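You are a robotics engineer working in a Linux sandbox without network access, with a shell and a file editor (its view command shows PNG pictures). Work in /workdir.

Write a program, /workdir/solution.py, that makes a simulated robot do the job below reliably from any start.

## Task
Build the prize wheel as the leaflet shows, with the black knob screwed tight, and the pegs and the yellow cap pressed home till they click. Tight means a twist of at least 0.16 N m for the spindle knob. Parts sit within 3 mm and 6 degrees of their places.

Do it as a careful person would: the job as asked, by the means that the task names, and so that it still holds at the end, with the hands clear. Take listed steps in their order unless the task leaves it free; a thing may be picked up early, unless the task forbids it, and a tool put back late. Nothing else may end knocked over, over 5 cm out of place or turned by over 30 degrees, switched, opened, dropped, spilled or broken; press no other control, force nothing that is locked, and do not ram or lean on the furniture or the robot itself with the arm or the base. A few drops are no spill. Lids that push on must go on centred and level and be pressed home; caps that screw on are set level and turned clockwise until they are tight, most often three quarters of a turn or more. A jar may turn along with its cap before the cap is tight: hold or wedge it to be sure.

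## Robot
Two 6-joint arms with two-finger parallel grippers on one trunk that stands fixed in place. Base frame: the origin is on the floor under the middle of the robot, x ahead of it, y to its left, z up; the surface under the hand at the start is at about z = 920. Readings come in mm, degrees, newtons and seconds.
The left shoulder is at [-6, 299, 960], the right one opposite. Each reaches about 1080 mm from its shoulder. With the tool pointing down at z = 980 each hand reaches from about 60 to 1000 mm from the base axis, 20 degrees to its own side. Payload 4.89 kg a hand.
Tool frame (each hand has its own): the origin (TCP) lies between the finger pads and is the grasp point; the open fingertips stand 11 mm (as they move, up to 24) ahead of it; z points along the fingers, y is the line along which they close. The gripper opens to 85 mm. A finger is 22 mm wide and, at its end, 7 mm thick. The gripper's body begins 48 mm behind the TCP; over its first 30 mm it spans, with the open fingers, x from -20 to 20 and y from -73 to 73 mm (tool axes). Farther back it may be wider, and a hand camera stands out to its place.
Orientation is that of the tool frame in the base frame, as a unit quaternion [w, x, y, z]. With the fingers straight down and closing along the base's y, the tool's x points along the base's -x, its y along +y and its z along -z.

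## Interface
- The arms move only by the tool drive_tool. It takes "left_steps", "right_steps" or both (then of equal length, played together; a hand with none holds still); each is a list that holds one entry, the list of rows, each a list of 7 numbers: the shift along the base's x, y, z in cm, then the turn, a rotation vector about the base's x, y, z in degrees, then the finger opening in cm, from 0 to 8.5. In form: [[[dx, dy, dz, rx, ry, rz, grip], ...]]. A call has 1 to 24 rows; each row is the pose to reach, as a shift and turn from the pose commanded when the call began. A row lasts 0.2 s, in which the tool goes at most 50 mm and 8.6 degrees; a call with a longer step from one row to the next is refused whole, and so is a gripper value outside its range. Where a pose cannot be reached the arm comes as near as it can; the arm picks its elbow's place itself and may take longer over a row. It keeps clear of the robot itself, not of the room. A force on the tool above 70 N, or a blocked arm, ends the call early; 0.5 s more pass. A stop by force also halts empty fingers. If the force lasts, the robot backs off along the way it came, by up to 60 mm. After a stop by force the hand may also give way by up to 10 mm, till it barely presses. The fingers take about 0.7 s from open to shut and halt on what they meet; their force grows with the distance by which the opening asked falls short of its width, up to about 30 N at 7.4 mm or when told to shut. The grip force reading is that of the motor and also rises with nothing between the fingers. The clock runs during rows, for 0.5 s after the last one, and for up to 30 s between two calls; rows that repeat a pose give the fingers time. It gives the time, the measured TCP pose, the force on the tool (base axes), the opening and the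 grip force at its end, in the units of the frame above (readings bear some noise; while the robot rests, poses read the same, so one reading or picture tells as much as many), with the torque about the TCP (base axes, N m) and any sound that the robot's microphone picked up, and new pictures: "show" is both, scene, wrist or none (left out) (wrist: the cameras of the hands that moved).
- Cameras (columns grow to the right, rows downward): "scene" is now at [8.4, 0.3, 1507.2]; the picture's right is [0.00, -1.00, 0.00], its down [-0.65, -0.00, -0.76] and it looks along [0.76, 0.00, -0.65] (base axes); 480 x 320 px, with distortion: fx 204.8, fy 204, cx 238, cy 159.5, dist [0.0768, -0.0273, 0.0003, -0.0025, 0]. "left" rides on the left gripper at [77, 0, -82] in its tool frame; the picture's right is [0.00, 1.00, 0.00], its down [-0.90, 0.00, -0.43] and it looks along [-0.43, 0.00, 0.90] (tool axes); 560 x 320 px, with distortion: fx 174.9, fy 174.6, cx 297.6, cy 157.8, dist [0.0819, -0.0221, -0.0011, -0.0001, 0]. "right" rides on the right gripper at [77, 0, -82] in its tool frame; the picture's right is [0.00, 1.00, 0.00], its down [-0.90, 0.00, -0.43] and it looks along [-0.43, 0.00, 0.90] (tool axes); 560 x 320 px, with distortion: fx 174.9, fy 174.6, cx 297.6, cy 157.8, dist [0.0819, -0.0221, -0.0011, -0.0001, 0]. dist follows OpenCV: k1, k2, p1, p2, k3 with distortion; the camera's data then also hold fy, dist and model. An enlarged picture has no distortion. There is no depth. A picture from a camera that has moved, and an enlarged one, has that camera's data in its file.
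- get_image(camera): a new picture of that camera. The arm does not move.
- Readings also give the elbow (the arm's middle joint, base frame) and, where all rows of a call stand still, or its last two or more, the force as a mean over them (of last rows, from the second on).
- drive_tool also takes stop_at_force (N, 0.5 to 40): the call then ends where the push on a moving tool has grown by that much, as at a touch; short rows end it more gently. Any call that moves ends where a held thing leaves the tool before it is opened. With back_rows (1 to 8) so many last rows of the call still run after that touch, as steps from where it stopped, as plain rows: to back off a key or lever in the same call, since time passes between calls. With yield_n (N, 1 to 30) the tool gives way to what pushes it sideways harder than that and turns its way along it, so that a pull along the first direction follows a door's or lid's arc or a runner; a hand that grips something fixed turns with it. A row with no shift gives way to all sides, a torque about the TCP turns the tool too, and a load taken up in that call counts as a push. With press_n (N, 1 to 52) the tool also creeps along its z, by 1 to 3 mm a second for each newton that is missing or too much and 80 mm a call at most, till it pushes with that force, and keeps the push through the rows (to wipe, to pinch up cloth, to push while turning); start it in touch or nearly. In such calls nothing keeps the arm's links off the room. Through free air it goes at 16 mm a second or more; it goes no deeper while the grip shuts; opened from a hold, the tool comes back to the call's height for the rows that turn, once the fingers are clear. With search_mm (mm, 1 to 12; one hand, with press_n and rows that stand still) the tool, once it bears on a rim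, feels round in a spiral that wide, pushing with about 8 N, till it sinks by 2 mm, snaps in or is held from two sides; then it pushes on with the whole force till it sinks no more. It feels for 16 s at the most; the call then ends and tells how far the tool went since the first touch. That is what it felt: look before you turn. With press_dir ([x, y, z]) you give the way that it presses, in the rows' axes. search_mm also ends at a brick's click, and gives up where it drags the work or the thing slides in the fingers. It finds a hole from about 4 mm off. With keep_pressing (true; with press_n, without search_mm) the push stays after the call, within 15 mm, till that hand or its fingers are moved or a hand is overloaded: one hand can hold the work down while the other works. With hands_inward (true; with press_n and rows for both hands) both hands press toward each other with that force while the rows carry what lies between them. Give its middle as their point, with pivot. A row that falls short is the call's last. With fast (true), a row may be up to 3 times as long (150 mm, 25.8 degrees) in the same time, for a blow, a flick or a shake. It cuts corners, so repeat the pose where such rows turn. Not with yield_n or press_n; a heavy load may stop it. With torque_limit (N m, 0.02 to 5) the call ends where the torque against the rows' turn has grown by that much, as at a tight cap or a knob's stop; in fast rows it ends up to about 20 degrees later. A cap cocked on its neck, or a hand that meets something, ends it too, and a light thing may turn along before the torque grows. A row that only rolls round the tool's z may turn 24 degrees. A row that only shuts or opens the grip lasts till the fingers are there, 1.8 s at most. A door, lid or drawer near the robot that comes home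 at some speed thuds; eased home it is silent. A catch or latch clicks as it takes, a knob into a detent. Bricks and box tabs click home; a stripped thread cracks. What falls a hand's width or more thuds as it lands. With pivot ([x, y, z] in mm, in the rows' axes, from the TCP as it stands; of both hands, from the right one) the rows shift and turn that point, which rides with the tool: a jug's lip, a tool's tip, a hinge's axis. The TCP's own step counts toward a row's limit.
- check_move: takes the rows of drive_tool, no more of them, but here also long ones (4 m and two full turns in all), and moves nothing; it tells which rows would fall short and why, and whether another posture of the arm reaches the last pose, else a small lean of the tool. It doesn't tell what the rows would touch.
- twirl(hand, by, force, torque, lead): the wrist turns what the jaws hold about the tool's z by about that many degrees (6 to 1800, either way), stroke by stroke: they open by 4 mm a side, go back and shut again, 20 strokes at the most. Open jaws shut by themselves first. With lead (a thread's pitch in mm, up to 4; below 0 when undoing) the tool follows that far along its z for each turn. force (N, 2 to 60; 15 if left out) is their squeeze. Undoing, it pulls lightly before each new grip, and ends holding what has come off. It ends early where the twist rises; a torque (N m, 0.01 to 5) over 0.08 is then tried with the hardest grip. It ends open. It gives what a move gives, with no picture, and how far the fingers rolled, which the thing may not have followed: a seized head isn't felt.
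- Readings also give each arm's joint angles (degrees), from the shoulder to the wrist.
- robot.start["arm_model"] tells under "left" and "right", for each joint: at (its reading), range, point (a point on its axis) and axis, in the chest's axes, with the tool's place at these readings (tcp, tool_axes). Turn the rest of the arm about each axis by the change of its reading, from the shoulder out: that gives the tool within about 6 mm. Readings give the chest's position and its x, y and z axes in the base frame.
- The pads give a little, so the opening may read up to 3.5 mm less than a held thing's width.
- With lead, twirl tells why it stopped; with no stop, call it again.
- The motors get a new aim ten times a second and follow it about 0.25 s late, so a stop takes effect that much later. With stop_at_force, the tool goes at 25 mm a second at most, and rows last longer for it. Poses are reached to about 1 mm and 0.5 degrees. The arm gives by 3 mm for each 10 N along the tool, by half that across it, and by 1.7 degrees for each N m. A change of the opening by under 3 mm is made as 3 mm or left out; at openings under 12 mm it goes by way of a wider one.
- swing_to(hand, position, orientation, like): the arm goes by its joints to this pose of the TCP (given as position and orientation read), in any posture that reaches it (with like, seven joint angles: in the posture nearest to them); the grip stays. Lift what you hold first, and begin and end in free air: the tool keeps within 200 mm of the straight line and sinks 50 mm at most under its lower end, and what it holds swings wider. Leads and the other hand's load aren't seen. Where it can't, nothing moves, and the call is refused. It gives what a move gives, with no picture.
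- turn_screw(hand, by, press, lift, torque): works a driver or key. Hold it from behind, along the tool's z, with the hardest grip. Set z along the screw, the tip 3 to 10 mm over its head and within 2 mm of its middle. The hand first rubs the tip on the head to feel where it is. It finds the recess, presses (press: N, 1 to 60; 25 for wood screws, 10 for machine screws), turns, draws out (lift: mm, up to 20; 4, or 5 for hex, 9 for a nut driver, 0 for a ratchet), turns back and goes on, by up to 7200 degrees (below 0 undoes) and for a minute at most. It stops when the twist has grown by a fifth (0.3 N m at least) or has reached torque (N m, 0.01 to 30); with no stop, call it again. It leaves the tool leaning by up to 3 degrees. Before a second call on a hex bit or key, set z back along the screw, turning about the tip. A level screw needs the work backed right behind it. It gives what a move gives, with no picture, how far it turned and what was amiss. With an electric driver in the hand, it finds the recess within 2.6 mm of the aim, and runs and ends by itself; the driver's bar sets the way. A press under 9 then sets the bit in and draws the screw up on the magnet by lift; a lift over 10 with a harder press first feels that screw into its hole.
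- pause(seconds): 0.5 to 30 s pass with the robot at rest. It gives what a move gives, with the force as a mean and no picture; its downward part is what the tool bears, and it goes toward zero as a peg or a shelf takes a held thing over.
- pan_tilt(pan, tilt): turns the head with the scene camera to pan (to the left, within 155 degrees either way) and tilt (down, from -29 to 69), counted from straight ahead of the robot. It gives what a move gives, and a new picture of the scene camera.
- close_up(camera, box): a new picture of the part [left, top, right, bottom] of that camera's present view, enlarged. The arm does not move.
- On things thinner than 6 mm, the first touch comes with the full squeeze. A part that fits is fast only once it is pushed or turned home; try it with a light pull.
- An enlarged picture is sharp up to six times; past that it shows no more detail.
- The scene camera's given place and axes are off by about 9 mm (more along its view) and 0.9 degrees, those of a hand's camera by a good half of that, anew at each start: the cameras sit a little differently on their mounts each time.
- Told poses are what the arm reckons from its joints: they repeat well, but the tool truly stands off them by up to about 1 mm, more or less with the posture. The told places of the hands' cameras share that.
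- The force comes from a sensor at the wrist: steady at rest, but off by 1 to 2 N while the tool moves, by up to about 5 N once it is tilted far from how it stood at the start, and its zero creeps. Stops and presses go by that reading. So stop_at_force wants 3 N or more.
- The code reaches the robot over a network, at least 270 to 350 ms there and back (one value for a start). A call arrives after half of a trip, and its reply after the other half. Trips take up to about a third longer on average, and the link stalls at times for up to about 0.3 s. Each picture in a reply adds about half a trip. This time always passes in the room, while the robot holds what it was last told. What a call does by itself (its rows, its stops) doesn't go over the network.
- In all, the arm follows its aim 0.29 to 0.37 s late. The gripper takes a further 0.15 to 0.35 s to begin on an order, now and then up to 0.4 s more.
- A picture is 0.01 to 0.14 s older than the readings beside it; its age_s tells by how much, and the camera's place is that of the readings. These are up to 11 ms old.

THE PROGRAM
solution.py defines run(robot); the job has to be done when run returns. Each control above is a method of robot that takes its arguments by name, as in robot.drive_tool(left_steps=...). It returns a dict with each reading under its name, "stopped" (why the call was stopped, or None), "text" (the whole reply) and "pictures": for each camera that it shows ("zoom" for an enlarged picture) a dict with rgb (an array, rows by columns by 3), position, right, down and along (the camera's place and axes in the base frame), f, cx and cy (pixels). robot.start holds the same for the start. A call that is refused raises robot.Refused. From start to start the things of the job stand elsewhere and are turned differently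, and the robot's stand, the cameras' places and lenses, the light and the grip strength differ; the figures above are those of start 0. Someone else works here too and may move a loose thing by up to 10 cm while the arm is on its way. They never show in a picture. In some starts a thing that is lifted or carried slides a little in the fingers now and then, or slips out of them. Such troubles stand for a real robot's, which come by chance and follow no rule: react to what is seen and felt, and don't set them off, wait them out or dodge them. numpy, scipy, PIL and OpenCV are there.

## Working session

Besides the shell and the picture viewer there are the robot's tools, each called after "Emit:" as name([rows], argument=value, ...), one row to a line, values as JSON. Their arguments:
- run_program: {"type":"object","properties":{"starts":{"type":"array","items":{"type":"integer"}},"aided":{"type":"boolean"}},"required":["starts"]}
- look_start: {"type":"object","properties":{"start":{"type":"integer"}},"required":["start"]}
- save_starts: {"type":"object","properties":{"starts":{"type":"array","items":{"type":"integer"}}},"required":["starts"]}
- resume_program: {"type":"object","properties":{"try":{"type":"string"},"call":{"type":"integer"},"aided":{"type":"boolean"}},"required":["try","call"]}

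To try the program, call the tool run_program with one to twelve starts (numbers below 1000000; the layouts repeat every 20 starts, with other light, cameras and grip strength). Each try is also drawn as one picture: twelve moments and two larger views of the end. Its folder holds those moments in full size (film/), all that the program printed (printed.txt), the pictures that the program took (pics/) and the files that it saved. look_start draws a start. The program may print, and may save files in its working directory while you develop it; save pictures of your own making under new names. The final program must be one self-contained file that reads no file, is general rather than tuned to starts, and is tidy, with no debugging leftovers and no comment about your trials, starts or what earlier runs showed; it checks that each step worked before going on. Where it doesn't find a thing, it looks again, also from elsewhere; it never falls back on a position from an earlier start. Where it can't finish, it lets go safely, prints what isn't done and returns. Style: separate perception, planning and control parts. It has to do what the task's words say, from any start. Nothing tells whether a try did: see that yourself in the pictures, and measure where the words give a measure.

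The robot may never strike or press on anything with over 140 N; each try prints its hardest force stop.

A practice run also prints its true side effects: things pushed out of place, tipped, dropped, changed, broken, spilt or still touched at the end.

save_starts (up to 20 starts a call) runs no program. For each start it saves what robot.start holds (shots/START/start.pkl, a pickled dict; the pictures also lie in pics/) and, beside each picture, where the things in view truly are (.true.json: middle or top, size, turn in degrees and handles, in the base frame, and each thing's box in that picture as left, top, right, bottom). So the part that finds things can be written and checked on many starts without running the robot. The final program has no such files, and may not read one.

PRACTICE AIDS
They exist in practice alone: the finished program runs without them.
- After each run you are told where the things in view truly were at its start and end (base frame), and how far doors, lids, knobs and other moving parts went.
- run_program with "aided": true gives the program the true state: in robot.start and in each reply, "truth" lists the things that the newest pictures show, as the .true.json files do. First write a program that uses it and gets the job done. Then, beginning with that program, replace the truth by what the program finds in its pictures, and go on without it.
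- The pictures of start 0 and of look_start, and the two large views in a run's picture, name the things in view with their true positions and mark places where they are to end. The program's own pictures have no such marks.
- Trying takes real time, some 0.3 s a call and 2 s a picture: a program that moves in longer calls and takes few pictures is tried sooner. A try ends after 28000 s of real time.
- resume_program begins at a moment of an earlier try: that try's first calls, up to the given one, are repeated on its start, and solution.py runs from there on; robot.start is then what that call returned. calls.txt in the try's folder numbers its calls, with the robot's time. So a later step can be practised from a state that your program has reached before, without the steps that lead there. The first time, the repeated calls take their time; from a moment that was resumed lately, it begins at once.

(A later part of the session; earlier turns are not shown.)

Emit:
run_program(starts=[3], aided=true)

```text
start 3: the program ran to its end; ended at 7 s after 9 calls; force stops 0; side effects: none; picture: runs/003_start3/film.png
truly, at the start (base frame, mm): brass bearing middle [778.0, 272.0, 950.0], turned -90.0 degrees; painted wheel middle [608.0, 307.0, 954.0], turned -90.0 degrees; hub plate middle [778.0, 352.0, 952.0], turned -90.0 degrees; pointer post middle [758.0, -58.0, 980.0], turned -90.0 degrees; pointer arrow middle [754.0, -138.0, 953.0], turned -90.0 degrees; wheel peg middle [543.0, -58.0, 956.0], turned -90.0 degrees; wheel peg middle [543.0, -108.0, 956.0], turned -90.0 degrees; wheel peg middle [543.0, -158.0, 956.0], turned -90.0 degrees; wheel peg middle [598.0, -58.0, 956.0], turned -90.0 degrees; wheel peg middle [598.0, -108.0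, 956.0], turned -90.0 degrees; wheel peg middle [598.0, -158.0, 956.0], turned -90.0 degrees; spindle knob middle [673.0, -63.0, 951.0], turned -90.0 degrees; pointer cap middle [673.0, -143.0, 948.0], turned -90.0 degrees; wheel plinth middle [622.0, 102.0, 980.0], turned -90.0 degrees; prize wheel board middle [668.0, 102.0, 939.0], turned -90.0 degrees; measuring cup middle [639.0, 530.0, 950.0], turned 110.0 degrees
truly, at the end (base frame, mm): brass bearing middle [778.0, 272.0, 950.0], turned -90.0 degrees; painted wheel middle [608.0, 307.0, 954.0], turned -90.0 degrees; hub plate middle [778.0, 352.0, 952.0], turned -90.0 degrees; pointer post middle [758.0, -58.0, 980.0], turned -90.0 degrees; pointer arrow middle [754.0, -138.0, 953.0], turned -90.0 degrees; wheel peg middle [543.0, -58.0, 956.0], turned -90.0 degrees; wheel peg middle [543.0, -108.0, 956.0], turned -90.0 degrees; wheel peg middle [543.0, -158.0, 956.0], turned -90.0 degrees; wheel peg middle [598.0, -58.0, 956.0], turned -90.0 degrees; wheel peg middle [598.0, -108.0, 956.0], turned -90.0 degrees; wheel peg middle [598.0, -158.0, 956.0], turned -90.0 degrees; spindle knob middle [673.0, -63.0, 951.0], turned -90.0 degrees; pointer cap middle [673.0, -143.0, 948.0], turned -90.0 degrees; measuring cup middle [639.0, 530.0, 950.0], turned 110.0 degrees; soup bowl middle [795.0, 510.0, 947.0], turned 90.0 degrees
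(np.float64(192.43435589945358), np.float64(103.09827559909223)) (np.float64(292.6960918262477), np.float64(170.6240063932951))
{'position': array([1.5500e+01, 1.0000e-01, 1.5251e+03]), 'right': array([ 0.0012, -1.    ,  0.    ]), 'down': array([-5.014e-01, -6.000e-04, -8.652e-01]), 'along': array([ 0.8652,  0.0011, -0.5014]), 'f': 1786.4, 'cx': 414.7, 'cy': 443.7, 'age_s': 0.098, 'rgb': (320, 480, 3)}
{'position': array([1.5500e+01, 1.0000e-01, 1.5251e+03]), 'right': array([ 0.0012, -1.    ,  0.    ]), 'down': array([-5.014e-01, -6.000e-04, -8.652e-01]), 'along': array([ 0.8652,  0.0011, -0.5014]), 'f': 1782.9, 'cx': 406.5, 'cy': 244.0, 'age_s': 0.112, 'rgb': (320, 480, 3)}
{'position': array([1.5500e+01, 1.0000e-01, 1.5251e+03]), 'right': array([ 0.0012, -1.    ,  0.    ]), 'down': array([-5.014e-01, -6.000e-04, -8.652e-01]), 'along': array([ 0.8652,  0.0011, -0.5014]), 'f': 1787.5, 'cx': 152.1, 'cy': 444.2, 'age_s': 0.107, 'rgb': (320, 480, 3)}
{'position': array([1.5500e+01, 1.0000e-01, 1.5251e+03]), 'right': array([ 0.0012, -1.    ,  0.    ]), 'down': array([-5.014e-01, -6.000e-04, -8.652e-01]), 'along': array([ 0.8652,  0.0011, -0.5014]), 'f': 1782.9, 'cx': 159.9, 'cy': 244.0, 'age_s': 0.085, 'rgb': (320, 480, 3)}
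{'position': array([1.5500e+01, 1.0000e-01, 1.5251e+03]), 'right': array([ 0.0012, -1.    ,  0.    ]), 'down': array([-5.014e-01, -6.000e-04, -8.652e-01]), 'along': array([ 0.8652,  0.0011, -0.5014]), 'f': 1786.4, 'cx': -102.4, 'cy': 443.7, 'age_s': 0.1, 'rgb': (320, 480, 3)}
{'position': array([1.5500e+01, 1.0000e-01, 1.5251e+03]), 'right': array([ 0.0012, -1.    ,  0.    ]), 'down': array([-5.014e-01, -6.000e-04, -8.652e-01]), 'along': array([ 0.8652,  0.0011, -0.5014]), 'f': 1782.9, 'cx': -86.1, 'cy': 244.0, 'age_s': 0.095, 'rgb': (320, 480, 3)}
```

```bash
cd /workdir; ls -R runs/003_start3; cat runs/003_start3/calls.txt; python3 - <<'E'
import json
for s in (3,):
  for c in ['scene','left','right']:
    for t in json.load(open(f'shots/{s}/pics/000_{c}.true.json'))['things']:
        if t['name'] in('prize wheel board','wheel plinth'): print(t)
E
```

```text
runs/003_start3:
calls.txt
film
film.png
pics
printed.txt
solution.py

runs/003_start3/film:
00_0s.png
01_0s.png
02_2s.png
03_2s.png
04_2s.png
05_2s.png
06_3s.png
07_3s.png
08_3s.png
09_3s.png
10_7s.png
11_7s.png

runs/003_start3/pics:
000_left.json
000_left.png
000_right.json
000_right.png
000_scene.json
000_scene.png
001_scene.json
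001_scene.png
002_scene.json
002_scene.png
003_zoom.json
003_zoom.png
004_zoom.json
004_zoom.png
005_zoom.json
005_zoom.png
006_zoom.json
006_zoom.png
007_zoom.json
007_zoom.png
008_zoom.json
008_zoom.png
009_zoom.json
009_zoom.png
1 1.8 s drive_tool
2 3.4 s pan_tilt
3 3.9 s close_up
4 4.3 s close_up
5 4.8 s close_up
6 5.2 s close_up
7 5.8 s close_up
8 6.2 s close_up
9 6.7 s close_up
{'name': 'wheel plinth', 'centre': [622.0, 102.0, 980.0], 'size': [120.0, 178.0, 81.0], 'yaw': -90.0, 'tilt': 0, 'foot_top_z': [940.0, 1021.0], 'box': [214, 147, 251, 185]}
{'name': 'prize wheel board', 'centre': [668.0, 102.0, 939.0], 'size': [630.0, 340.0, 38.0], 'yaw': -90.0, 'tilt': 0, 'foot_top_z': [920.0, 958.0], 'box': [140, 131, 324, 205]}
{'name': 'wheel plinth', 'centre': [622.0, 102.0, 980.0], 'size': [120.0, 178.0, 81.0], 'yaw': -90.0, 'tilt': 0, 'foot_top_z': [940.0, 1021.0], 'box': [197, 133, 262, 204]}
{'name': 'prize wheel board', 'centre': [668.0, 102.0, 939.0], 'size': [630.0, 340.0, 38.0], 'yaw': -90.0, 'tilt': 0, 'foot_top_z': [920.0, 958.0], 'box': [68, 112, 371, 235]}
{'name': 'wheel plinth', 'centre': [622.0, 102.0, 980.0], 'size': [120.0, 178.0, 81.0], 'yaw': -90.0, 'tilt': 0, 'foot_top_z': [940.0, 1021.0], 'box': [364, 177, 416, 228]}
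{'name': 'prize wheel board', 'centre': [668.0, 102.0, 939.0], 'size': [630.0, 340.0, 38.0], 'yaw': -90.0, 'tilt': 0, 'foot_top_z': [920.0, 958.0], 'box': [276, 162, 520, 256]}
```

View /workdir/runs/003_start3/film.png

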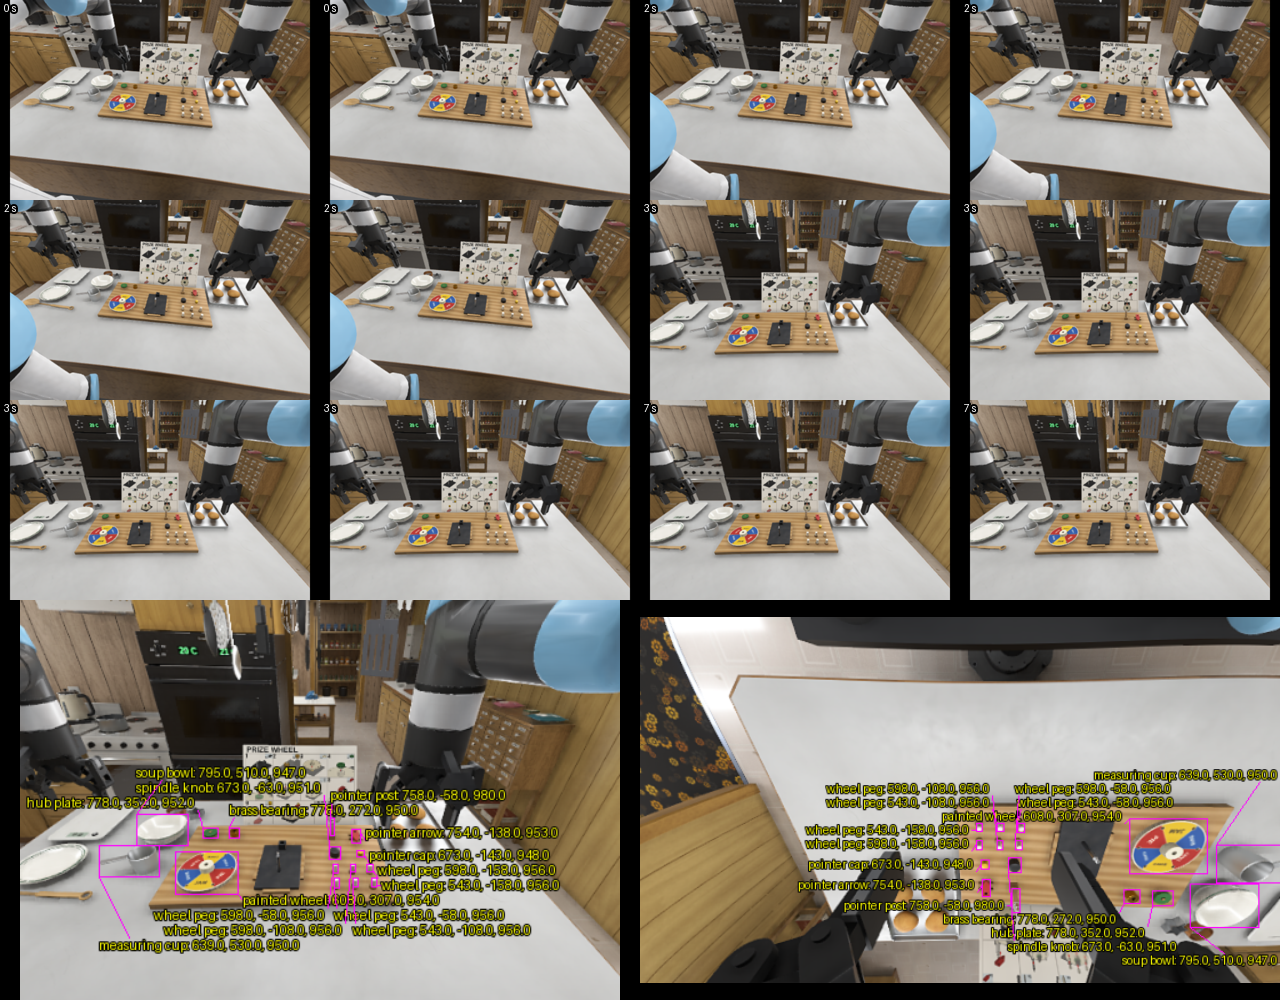

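```bash
cd /workdir; cat > solution.py <<'E'
import numpy as np, cv2
def run(robot):
    r=robot.drive_tool(left_steps=[[[0,4*i,0,0,0,0,8.5] for i in range(1,6)]],right_steps=[[[0,-3*i,0,0,0,0,8.5] for i in range(1,6)]])
    r=robot.pan_tilt(pan=6,tilt=30)
    p=r['pictures']['scene']
    def proj(P):
        d=np.array(P)-p['position']; z=d@p['along']
        return p['cx']+p['f']*(d@p['right'])/z, p['cy']+p['f']*(d@p['down'])/z
    c=proj([900,102,1050])
    robot.close_up(camera='scene',box=[int(c[0]-60),int(c[1]-40),int(c[0]+60),int(c[1]+40)])
    for dy in (-18,18):
        for dx in (-28,28):
            robot.close_up(camera='scene',box=[int(c[0]+dx-33),int(c[1]+dy-22),int(c[0]+dx+33),int(c[1]+dy+22)])
    for P in ([660,300,950],[622,102,960],[660,-100,950]):
        c=proj(P)
        robot.close_up(camera='scene',box=[int(c[0]-51),int(c[1]-34),int(c[0]+51),int(c[1]+34)])
E
```

```text
(no output)
```

Emit:
run_program(starts=[3], aided=true)

```text
start 3: the program ran to its end; ended at 7 s after 10 calls; force stops 0; side effects: none; picture: runs/004_start3/film.png
truly, at the start (base frame, mm): brass bearing middle [778.0, 272.0, 950.0], turned -90.0 degrees; painted wheel middle [608.0, 307.0, 954.0], turned -90.0 degrees; hub plate middle [778.0, 352.0, 952.0], turned -90.0 degrees; pointer post middle [758.0, -58.0, 980.0], turned -90.0 degrees; pointer arrow middle [754.0, -138.0, 953.0], turned -90.0 degrees; wheel peg middle [543.0, -58.0, 956.0], turned -90.0 degrees; wheel peg middle [543.0, -108.0, 956.0], turned -90.0 degrees; wheel peg middle [543.0, -158.0, 956.0], turned -90.0 degrees; wheel peg middle [598.0, -58.0, 956.0], turned -90.0 degrees; wheel peg middle [598.0, -108.0, 956.0], turned -90.0 degrees; wheel peg middle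 [598.0, -158.0, 956.0], turned -90.0 degrees; spindle knob middle [673.0, -63.0, 951.0], turned -90.0 degrees; pointer cap middle [673.0, -143.0, 948.0], turned -90.0 degrees; wheel plinth middle [622.0, 102.0, 980.0], turned -90.0 degrees; prize wheel board middle [668.0, 102.0, 939.0], turned -90.0 degrees; measuring cup middle [639.0, 530.0, 950.0], turned 110.0 degrees
truly, at the end (base frame, mm): brass bearing middle [778.0, 272.0, 950.0], turned -90.0 degrees; painted wheel middle [608.0, 307.0, 954.0], turned -90.0 degrees; hub plate middle [778.0, 352.0, 952.0], turned -90.0 degrees; pointer post middle [758.0, -58.0, 980.0], turned -90.0 degrees; pointer arrow middle [754.0, -138.0, 953.0], turned -90.0 degrees; wheel peg middle [543.0, -58.0, 956.0], turned -90.0 degrees; wheel peg middle [543.0, -108.0, 956.0], turned -90.0 degrees; wheel peg middle [543.0, -158.0, 956.0], turned -90.0 degrees; wheel peg middle [598.0, -58.0, 956.0], turned -90.0 degrees; wheel peg middle [598.0, -108.0, 956.0], turned -90.0 degrees; wheel peg middle [598.0, -158.0, 956.0], turned -90.0 degrees; spindle knob middle [673.0, -63.0, 951.0], turned -90.0 degrees; pointer cap middle [673.0, -143.0, 948.0], turned -90.0 degrees; measuring cup middle [639.0, 530.0, 950.0], turned 110.0 degrees; soup bowl middle [795.0, 510.0, 947.0], turned 90.0 degrees
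```

```bash
cd /workdir; cat > mo.py <<'E'
import sys,cv2,numpy as np
# usage: mo.py out cols scale files...
out=sys.argv[1]; cols=int(sys.argv[2]); sc=float(sys.argv[3])
ims=[cv2.imread(f) for f in sys.argv[4:]]
ims=[cv2.resize(i,None,fx=sc,fy=sc,interpolation=cv2.INTER_CUBIC if sc>1 else cv2.INTER_AREA) for i in ims]
h=max(i.shape[0] for i in ims); w=max(i.shape[1] for i in ims)
rows=(len(ims)+cols-1)//cols
M=np.zeros((rows*h,cols*w,3),np.uint8)
for k,i in enumerate(ims):
    M[k//cols*h:k//cols*h+i.shape[0],k%cols*w:k%cols*w+i.shape[1]]=i
cv2.imwrite(out,M)
E
cd runs/004_start3/pics; ls *.png; python3 /workdir/mo.py /workdir/a.png 2 2 003_zoom.png 004_zoom.png 005_zoom.png 006_zoom.png;  python3 /workdir/mo.py /workdir/b.png 2 1.5 002_zoom.png 007_zoom.png 008_zoom.png 009_zoom.png
```

```text
000_left.png
000_right.png
000_scene.png
002_scene.png
003_zoom.png
004_zoom.png
005_zoom.png
006_zoom.png
007_zoom.png
008_zoom.png
009_zoom.png
010_zoom.png[ WARN:0@0.007] global loadsave.cpp:275 findDecoder imread_('002_zoom.png'): can't open/read file: check file path/integrity
Traceback (most recent call last):
  File "/workdir/mo.py", line 5, in <module>
    ims=[cv2.resize(i,None,fx=sc,fy=sc,interpolation=cv2.INTER_CUBIC if sc>1 else cv2.INTER_AREA) for i in ims]
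         ~~~~~~~~~~^^^^^^^^^^^^^^^^^^^^^^^^^^^^^^^^^^^^^^^^^^^^^^^^^^^^^^^^^^^^^^^^^^^^^^^^^^^^^^
cv2.error: OpenCV(4.12.0) /io/opencv/modules/imgproc/src/resize.cpp:4208: error: (-215:Assertion failed) !ssize.empty() in function 'resize'
```

View /workdir/a.png

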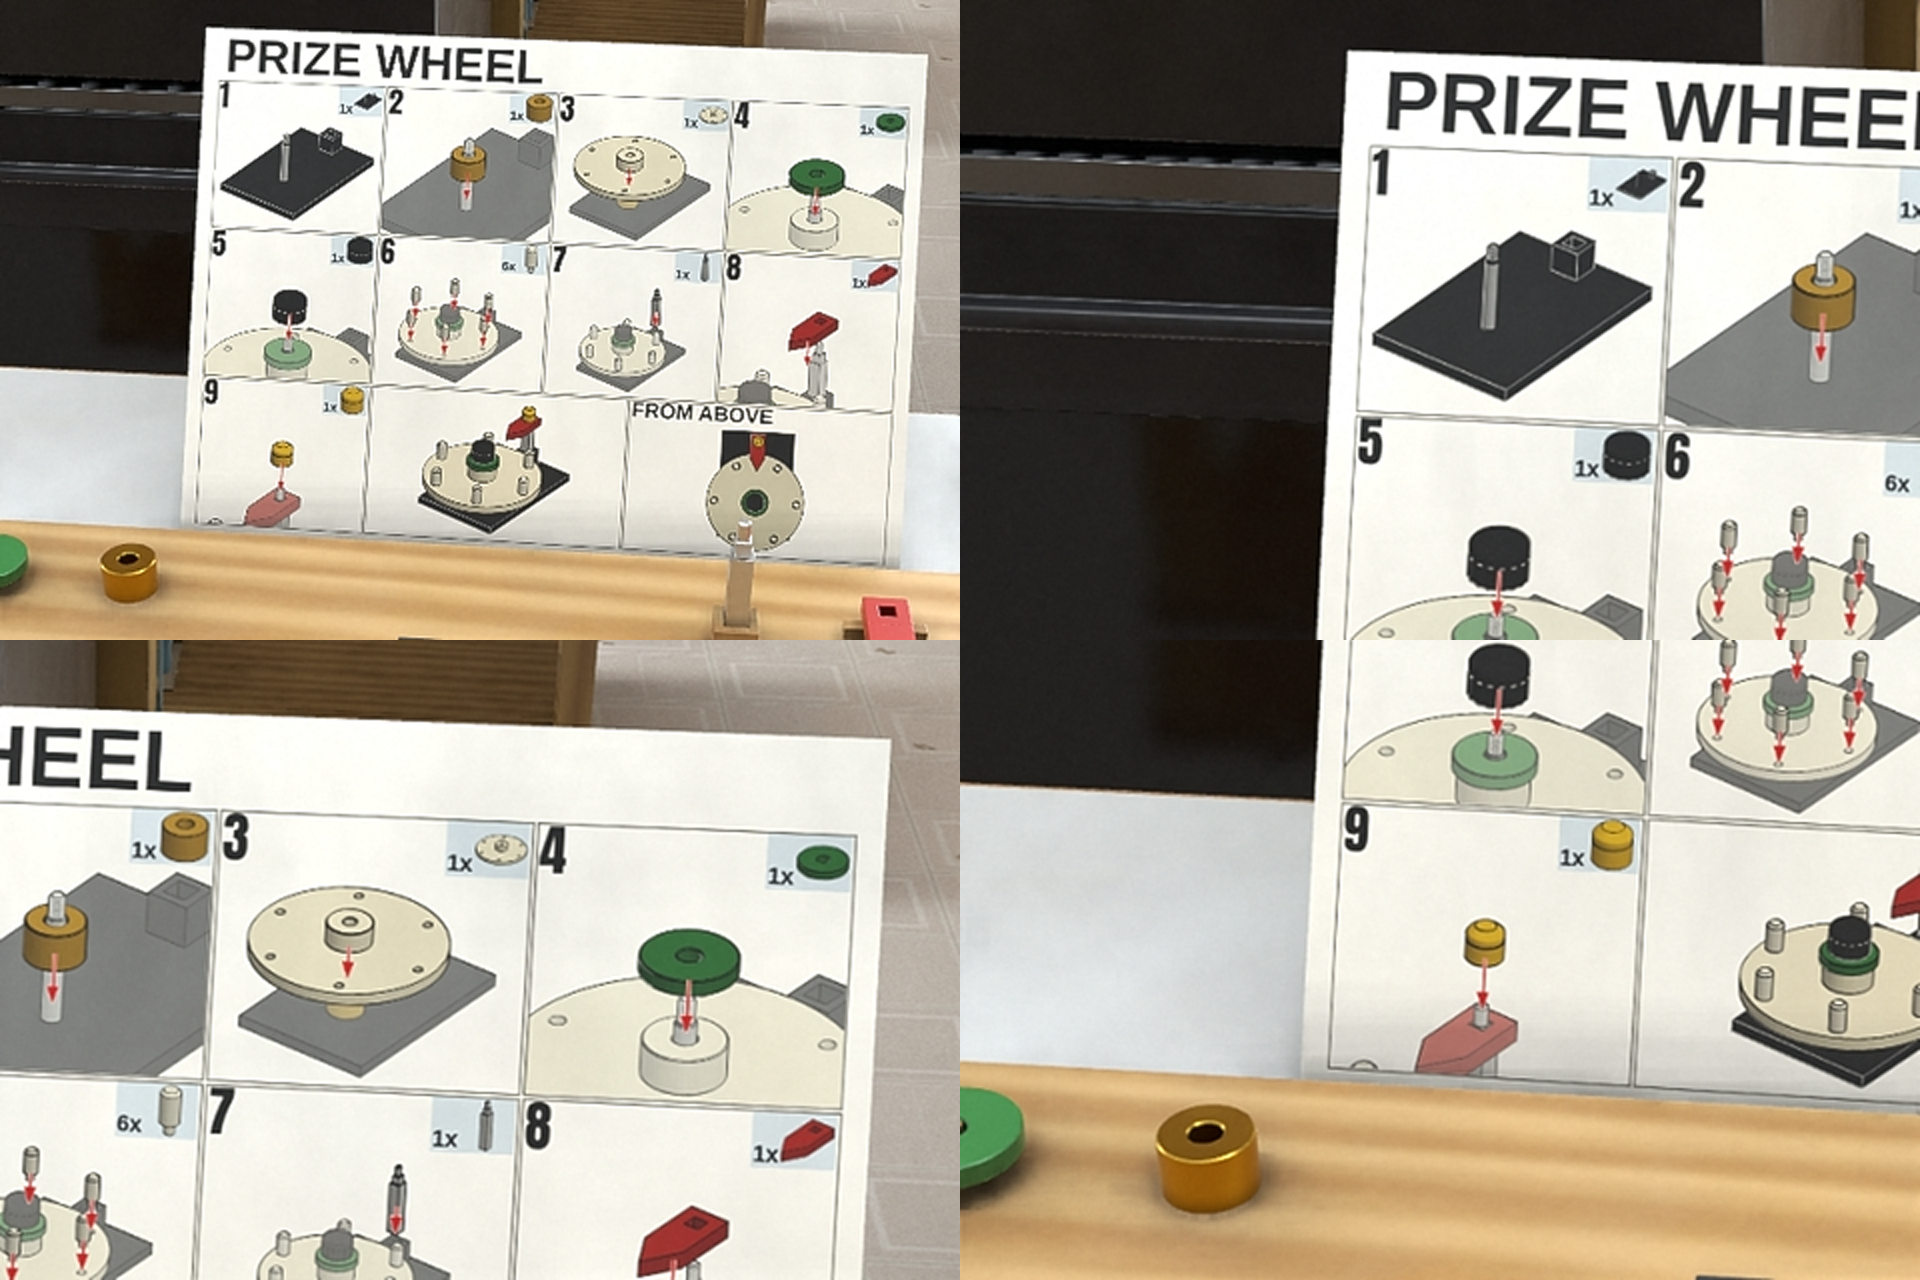

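View /workdir/b.png

```text
The path /workdir/b.png does not exist. Please provide a valid path.
```

```bash
cd /workdir/runs/004_start3/pics; python3 /workdir/mo.py /workdir/b.png 2 2 007_zoom.png 008_zoom.png 009_zoom.png 010_zoom.png
```

```text
(no output)
```

View /workdir/b.png

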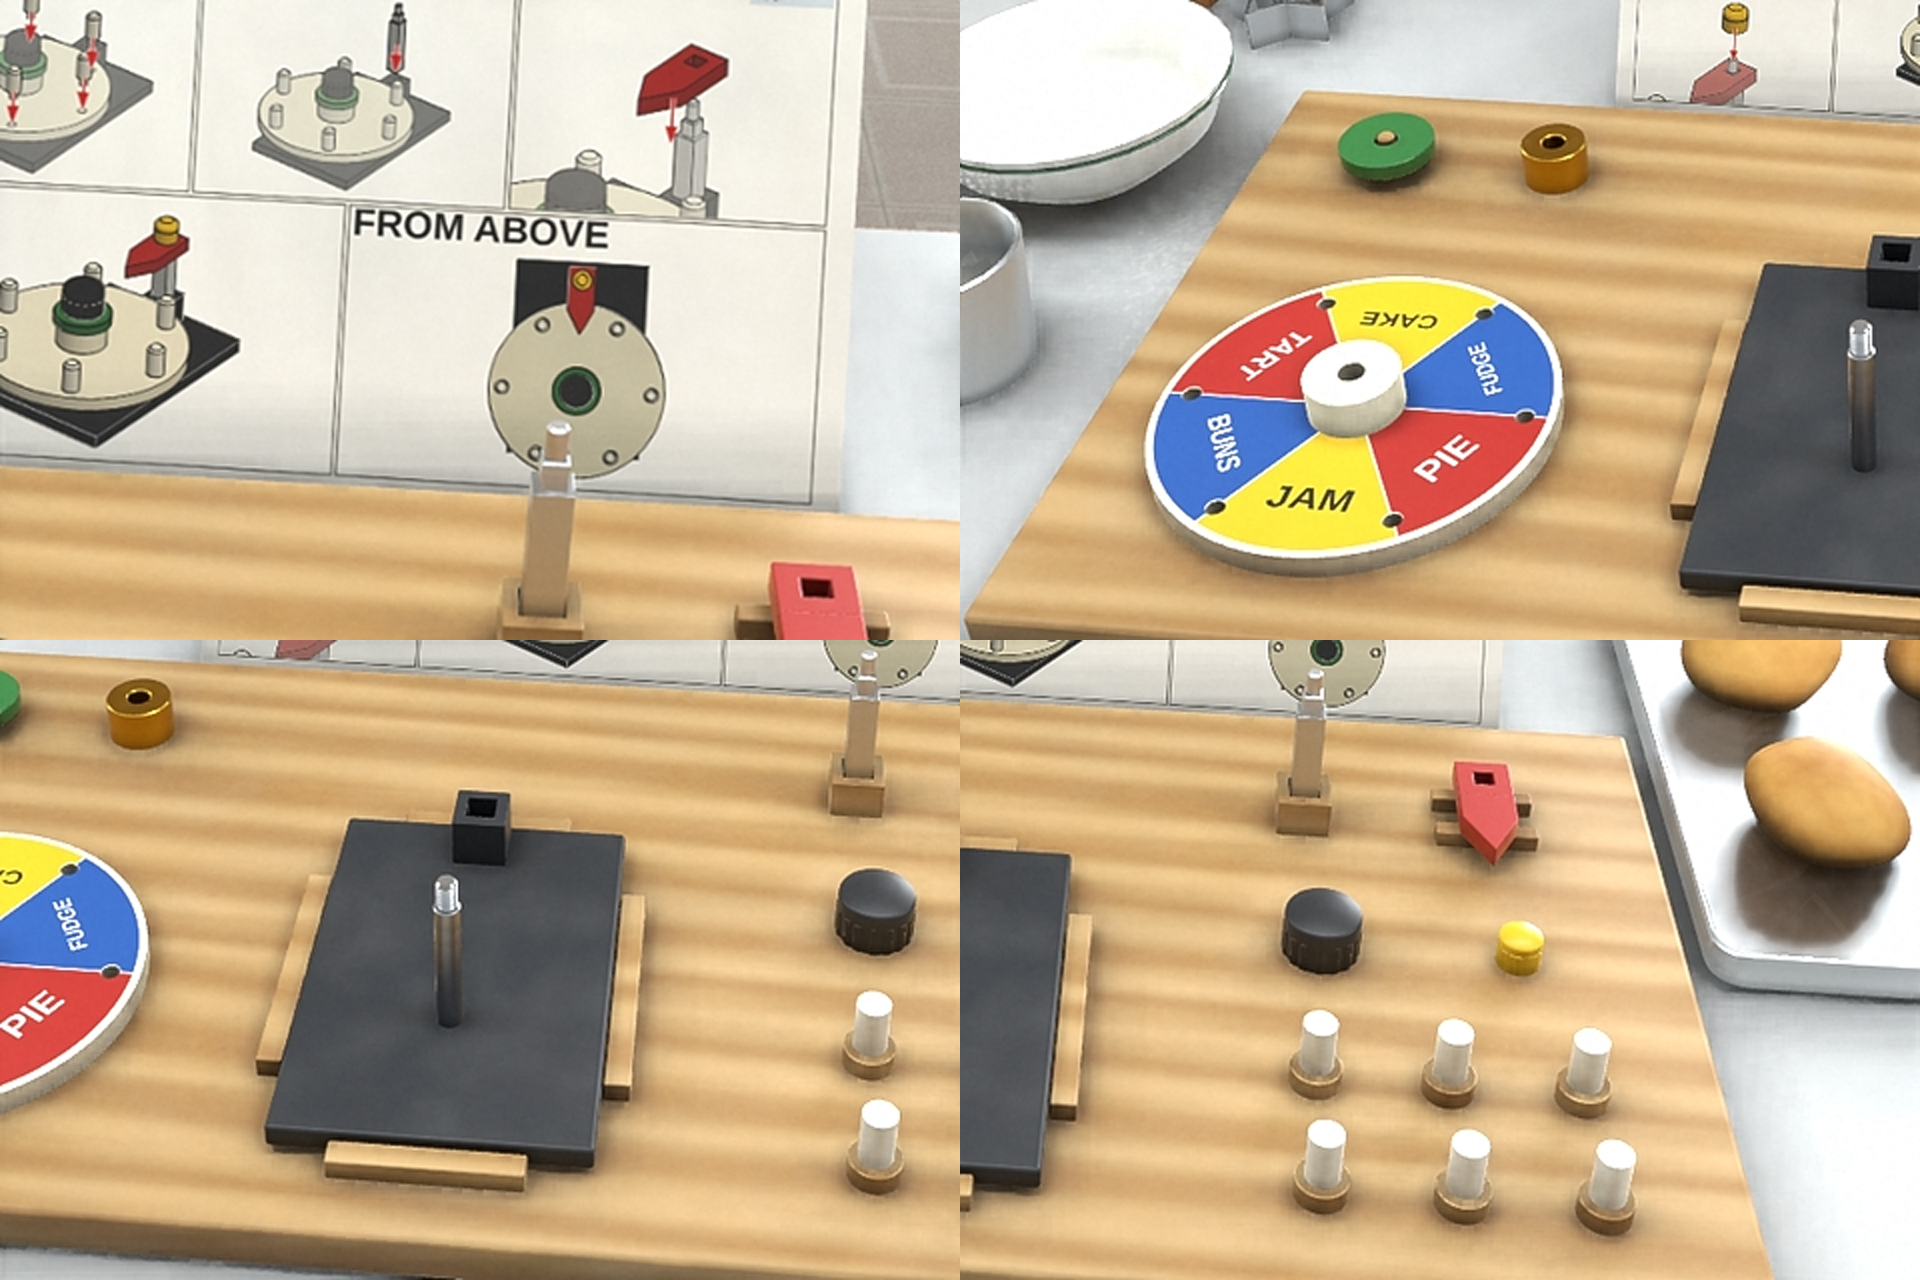

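```bash
cd /workdir; mkdir -p dev; cat > dev/base.py <<'E'
import numpy as np, cv2, pickle
from scipy.spatial.transform import Rotation as Rot
DOWN=np.diag([-1.,1,-1])
def Rz(a): return Rot.from_euler('z',a,degrees=True).as_matrix()
def Ry(a): return Rot.from_euler('y',a,degrees=True).as_matrix()
def Rx(a): return Rot.from_euler('x',a,degrees=True).as_matrix()
def ori(yaw=0,tilt=0): return Rz(yaw)@Ry(-tilt)@DOWN
def q2R(q): return Rot.from_quat([q[1],q[2],q[3],q[0]]).as_matrix()
class Rig:
    def __init__(s,robot):
        s.r=robot; s.last=robot.start; s.log=[]
        s.grip={h:min(85,robot.start[h+'_grip_width']) for h in('left','right')}
    def call(s,name,**k):
        r=getattr(s.r,name)(**k)
        if 'left_position' in r: s.last=r
        s.log.append((name,k,r,{a:b for a,b in s.last.items() if a not in('pictures','text','truth')}))
        return r
    def pos(s,h): return np.array(s.last[h+'_position'],float)
    def rot(s,h): return q2R(s.last[h+'_orientation'])
    def move(s,h,p=None,R=None,grip=None,step=40,hold=0,**k):
        p0=s.pos(h);R0=s.rot(h)
        d=np.zeros(3) if p is None else np.array(p,float)-p0
        w=np.zeros(3) if R is None else Rot.from_matrix(R@R0.T).as_rotvec(degrees=True)
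        if grip is not None: s.grip[h]=grip
        n=int(max(1,np.ceil(np.linalg.norm(d)/step),np.ceil(np.linalg.norm(w)/8)))
        calls=(n+hold+23)//24; n=(n+calls-1)//calls
        for c in range(calls):
            rows=[[*(d/10*i/n/calls),*(w*i/n/calls),s.grip[h]/10] for i in range(1,n+1)]
            if c==calls-1: rows+=[rows[-1]]*hold
            r=s.call('drive_tool',**{h+'_steps':[[[float(v) for v in x] for x in rows]]},**k)
            if r['stopped']: break
        return r
    def say(s,h,tag,r=None):
        r=r or s.last
        extra=[l for l in r['text'].split('\n') if not l.startswith(('left_','right_','chest','head','t:'))]
        print(len(s.log),tag,'t',r['t'],'p',r[h+'_position'],'F',r[h+'_contact_force'],'M',r[h+'_moment'],'w',r[h+'_grip_width'],r[h+'_grip_force'],r['stopped'],extra)
    def pic(s,cam): return s.call('get_image',camera=cam)['pictures'][cam]
    def camera(s,h):
        c=s.r.start['pictures'][h]; R0=q2R(s.r.start[h+'_orientation']); p0=np.array(s.r.start[h+'_position'])
        T=s.rot(h)@R0.T
        return dict(c,position=s.pos(h)+T@(c['position']-p0),right=T@c['right'],down=T@c['down'],along=T@c['along'])
    def zoom(s,h,P,half=40):
        c=s.camera(h); d=np.array(P)-c['position']
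        u=np.array([d@c['right'],d@c['down']])/(d@c['along']); r2=u@u
        u=u*(1+c['dist'][0]*r2+c['dist'][1]*r2*r2)*c['f']+[c['cx'],c['cy']]
        hw=half*560/320
        x=np.clip(u[0],hw,560-hw);y=np.clip(u[1],half,320-half)
        return s.call('close_up',camera=h,box=[int(x-hw),int(y-half),int(x+hw),int(y+half)])
    def save(s,name='log.pkl'): pickle.dump((s.r.start,s.log),open(name,'wb'))
E
cat > dev/e1.py <<'E'
def run(robot):
    import os,sys
    print(os.getcwd(),os.path.exists('/workdir/dev/base.py'))
    g=Rig(robot)
    W=np.array([608,307,940.])
    def at(x,y,z=0): return W+[x,y,z]
    g.move('right',[400,-350,1200])
    h='left'
    for tag,P,dz,half in [('wheel',at(0,0,10),100,110),('bearing',at(170,-35,10),70,30),('plate',at(170,45,12),70,30),('spindle',at(-15,-205,45),70,70),('socket',at(90,-205,25),90,30)]:
        for yaw,off in ((0,0),(-90,0)):
            g.move(h,[*g.pos(h)[:2],1100]); g.move(h,[P[0],P[1],1100],ori(yaw)); g.move(h,P+[0,0,dz]); g.say(h,tag)
            g.zoom(h,P,half)
        if tag=='wheel': g.pic(h)
    g.move(h,[400,400,1200],ori(0))
    h='right'
    for tag,P,dz,half in [('peg',at(-65,-415,16),50,30),('knob',at(65,-370,12),50,30),('cap',at(65,-450,8),50,28),('arrow',at(146,-445,14),50,45),('post',at(150,-365,40),70,50)]:
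        for yaw,off in ((0,0),(90,0)):
            g.move(h,[*g.pos(h)[:2],1080]); g.move(h,[P[0],P[1],1080],ori(yaw)); g.move(h,P+[0,0,dz]); g.say(h,tag)
            g.zoom(h,P,half)
        if tag=='peg': g.pic(h)
    print(g.log[-1][2]['text'])
    g.save()
E
cat dev/base.py dev/e1.py > solution.py
```

```text
(no output)
```

Emit:
run_program(starts=[3], aided=true)

```text
start 3: the program ran to its end; ended at 136 s after 84 calls; force stops 0; side effects: none; picture: runs/005_start3/film.png
truly, at the start (base frame, mm): brass bearing middle [778.0, 272.0, 950.0], turned -90.0 degrees; painted wheel middle [608.0, 307.0, 954.0], turned -90.0 degrees; hub plate middle [778.0, 352.0, 952.0], turned -90.0 degrees; pointer post middle [758.0, -58.0, 980.0], turned -90.0 degrees; pointer arrow middle [754.0, -138.0, 953.0], turned -90.0 degrees; wheel peg middle [543.0, -58.0, 956.0], turned -90.0 degrees; wheel peg middle [543.0, -108.0, 956.0], turned -90.0 degrees; wheel peg middle [543.0, -158.0, 956.0], turned -90.0 degrees; wheel peg middle [598.0, -58.0, 956.0], turned -90.0 degrees; wheel peg middle [598.0, -108.0, 956.0], turned -90.0 degrees; wheel peg middle [598.0, -158.0, 956.0], turned -90.0 degrees; spindle knob middle [673.0, -63.0, 951.0], turned -90.0 degrees; pointer cap middle [673.0, -143.0, 948.0], turned -90.0 degrees; wheel plinth middle [622.0, 102.0, 980.0], turned -90.0 degrees; prize wheel board middle [668.0, 102.0, 939.0], turned -90.0 degrees; measuring cup middle [639.0, 530.0, 950.0], turned 110.0 degrees
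truly, at the end (base frame, mm): brass bearing middle [778.0, 272.0, 950.0], turned -90.0 degrees; painted wheel middle [608.0, 307.0, 954.0], turned -90.0 degrees; hub plate middle [778.0, 352.0, 952.0], turned -90.0 degrees; pointer post middle [758.0, -58.0, 980.0], turned -90.0 degrees; pointer arrow middle [754.0, -138.0, 953.0], turned -90.0 degrees; wheel peg middle [543.0, -58.0, 956.0], turned -90.0 degrees; wheel peg middle [543.0, -108.0, 956.0], turned -90.0 degrees; wheel peg middle [543.0, -158.0, 956.0], turned -90.0 degrees; wheel peg middle [598.0, -58.0, 956.0], turned -90.0 degrees; wheel peg middle [598.0, -108.0, 956.0], turned -90.0 degrees; wheel peg middle [598.0, -158.0, 956.0], turned -90.0 degrees; spindle knob middle [745.0, -89.0, 951.0], turned -98.0 degrees; pointer cap middle [673.0, -143.0, 948.0], turned -90.0 degrees; prize wheel leaflet middle [946.0, 53.0, 1053.0], turned -90.0 degrees; prize wheel board middle [668.0, 102.0, 939.0], turned -90.0 degrees; wheel plinth middle [622.0, 102.0, 980.0], turned -90.0 degrees
-0.4, 0.7] M [0.06, -0.04, 0.02] w 85.2 0.1 None ["left joints allow a turn about the tool's z of: [80.0, -270.0]"]
29 spindle t 47.0 p [593.5, 102.2, 1054.9] F [-0.2, 0.2, 0.5] M [-0.03, -0.04, 0.01] w 85.2 0.0 None ["left joints allow a turn about the tool's z of: [190.0, -150.0]"]
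33 spindle t 53.4 p [593.2, 102.1, 1054.2] F [-0.6, 0.0, 1.0] M [0.0, -0.07, 0.01] w 85.2 0.0 None ["left joints allow a turn about the tool's z of: [100.0, -240.0]"]
37 socket t 60.0 p [697.6, 101.9, 1055.8] F [0.0, 0.4, 0.5] M [-0.06, -0.01, 0.02] w 85.2 0.1 None ["left joints allow a turn about the tool's z of: [190.0, -160.0]"]
41 socket t 66.6 p [698.8, 101.7, 1055.4] F [-0.3, -0.4, 1.2] M [0.05, -0.04, 0.0] w 85.2 0.1 None ["left joints allow a turn about the tool's z of: [100.0, -250.0]"]
46 peg t 76.1 p [543.1, -109.1, 1006.0] F [-0.2, -0.9, 1.2] M [0.13, -0.03, -0.01] w 85.2 0.0 None ["right joints allow a turn about the tool's z of: [150.0, -190.0]"]
50 peg t 82.6 p [542.9, -108.6, 1006.0] F [0.3, -0.1, 0.9] M [0.02, 0.03, 0.0] w 85.2 0.1 None ["right joints allow a turn about the tool's z of: [240.0, -100.0]"]
55 knob t 89.8 p [673.4, -62.7, 1002.9] F [-0.6, -0.6, 1.1] M [0.1, -0.12, 0.0] w 85.2 0.0 None ["right joints allow a turn about the tool's z of: [150.0, -190.0]"]
59 knob t 96.3 p [673.4, -62.6, 1002.3] F [-0.4, -0.3, 1.1] M [0.04, -0.07, 0.0] w 85.2 0.0 None ["right joints allow a turn about the tool's z of: [240.0, -100.0]"]
63 cap t 103.1 p [672.7, -142.8, 998.1] F [0.3, 0.3, 1.0] M [-0.05, 0.02, -0.01] w 85.2 0.0 None ["right joints allow a turn about the tool's z of: [160.0, -180.0]"]
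67 cap t 109.9 p [672.3, -143.7, 998.3] F [-0.6, -0.5, 0.7] M [0.07, -0.09, 0.03] w 85.2 0.0 None ["right joints allow a turn about the tool's z of: [250.0, -90.0]"]
71 arrow t 116.6 p [753.9, -137.7, 1003.7] F [-1.1, -1.0, 1.0] M [0.17, -0.15, -0.01] w 85.2 0.1 None ["right joints allow a turn about the tool's z of: [160.0, -180.0]"]
75 arrow t 123.1 p [754.2, -138.1, 1003.8] F [-0.8, 0.0, 0.9] M [0.01, -0.14, 0.0] w 85.2 0.0 None ["right joints allow a turn about the tool's z of: [250.0, -90.0]"]
79 post t 129.4 p [757.9, -58.2, 1049.7] F [1.0, 0.4, 1.3] M [-0.04, 0.12, -0.01] w 85.2 0.0 None ["right joints allow a turn about the tool's z of: [150.0, -190.0]"]
83 post t 135.5 p [757.5, -58.1, 1050.1] F [-0.2, -0.1, 0.3] M [0.0, -0.02, -0.01] w 85.2 0.0 None ["right joints allow a turn about the tool's z of: [240.0, -100.0]"]
3.20 times; it has an f, cx and cy of its own
```

```bash
cd /workdir/runs/005_start3; head -8 printed.txt; ls . ; cd pics; ls *.png | tr '\n' ' '; Z=($(ls *_zoom.png)); python3 /workdir/mo.py /workdir/a.png 3 1.15 ${Z[@]:0:10} $(ls *_left.png | tail -1);  python3 /workdir/mo.py /workdir/b.png 3 1.15 ${Z[@]:10:10} $(ls *_right.png | tail -1)
```

```text
/workdir/runs/005_start3 True
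4 wheel t 6.9 p [607.7, 306.3, 1049.8] F [-0.3, -0.1, -0.1] M [0.02, -0.03, 0.01] w 85.2 0.1 None ["left joints allow a turn about the tool's z of: [170.0, -170.0]"]
8 wheel t 13.4 p [607.7, 307.0, 1050.1] F [0.1, -0.1, 0.7] M [0.01, 0.01, 0.01] w 85.2 0.1 None ["left joints allow a turn about the tool's z of: [80.0, -260.0]"]
13 bearing t 20.5 p [778.0, 271.7, 1020.0] F [-0.4, -0.2, 0.6] M [0.02, -0.06, 0.01] w 85.2 0.0 None ["left joints allow a turn about the tool's z of: [170.0, -170.0]"]
17 bearing t 27.3 p [778.0, 271.7, 1020.6] F [-0.2, 0.3, 0.8] M [-0.04, -0.03, 0.01] w 85.2 0.1 None ["left joints allow a turn about the tool's z of: [80.0, -260.0]"]
21 plate t 33.9 p [778.2, 352.6, 1022.1] F [-0.1, 0.4, 0.9] M [-0.05, -0.03, 0.01] w 85.2 0.1 None ["left joints allow a turn about the tool's z of: [170.0, -180.0]"]
25 plate t 40.4 p [778.3, 352.6, 1022.5] F [-0.3, -0.4, 0.7] M [0.06, -0.04, 0.02] w 85.2 0.1 None ["left joints allow a turn about the tool's z of: [80.0, -270.0]"]
29 spindle t 47.0 p [593.5, 102.2, 1054.9] F [-0.2, 0.2, 0.5] M [-0.03, -0.04, 0.01] w 85.2 0.0 None ["left joints allow a turn about the tool's z of: [190.0, -150.0]"]
calls.txt
film
film.png
log.pkl
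pics
printed.txt
solution.py
000_left.png 000_right.png 000_scene.png 006_zoom.png 011_zoom.png 012_left.png 017_zoom.png 022_zoom.png 027_zoom.png 032_zoom.png 037_zoom.png 042_zoom.png 047_zoom.png 052_zoom.png 059_zoom.png 064_zoom.png 065_right.png 070_zoom.png 075_zoom.png 080_zoom.png 085_zoom.png 090_zoom.png 095_zoom.png 100_zoom.png 105_zoom.png 
```

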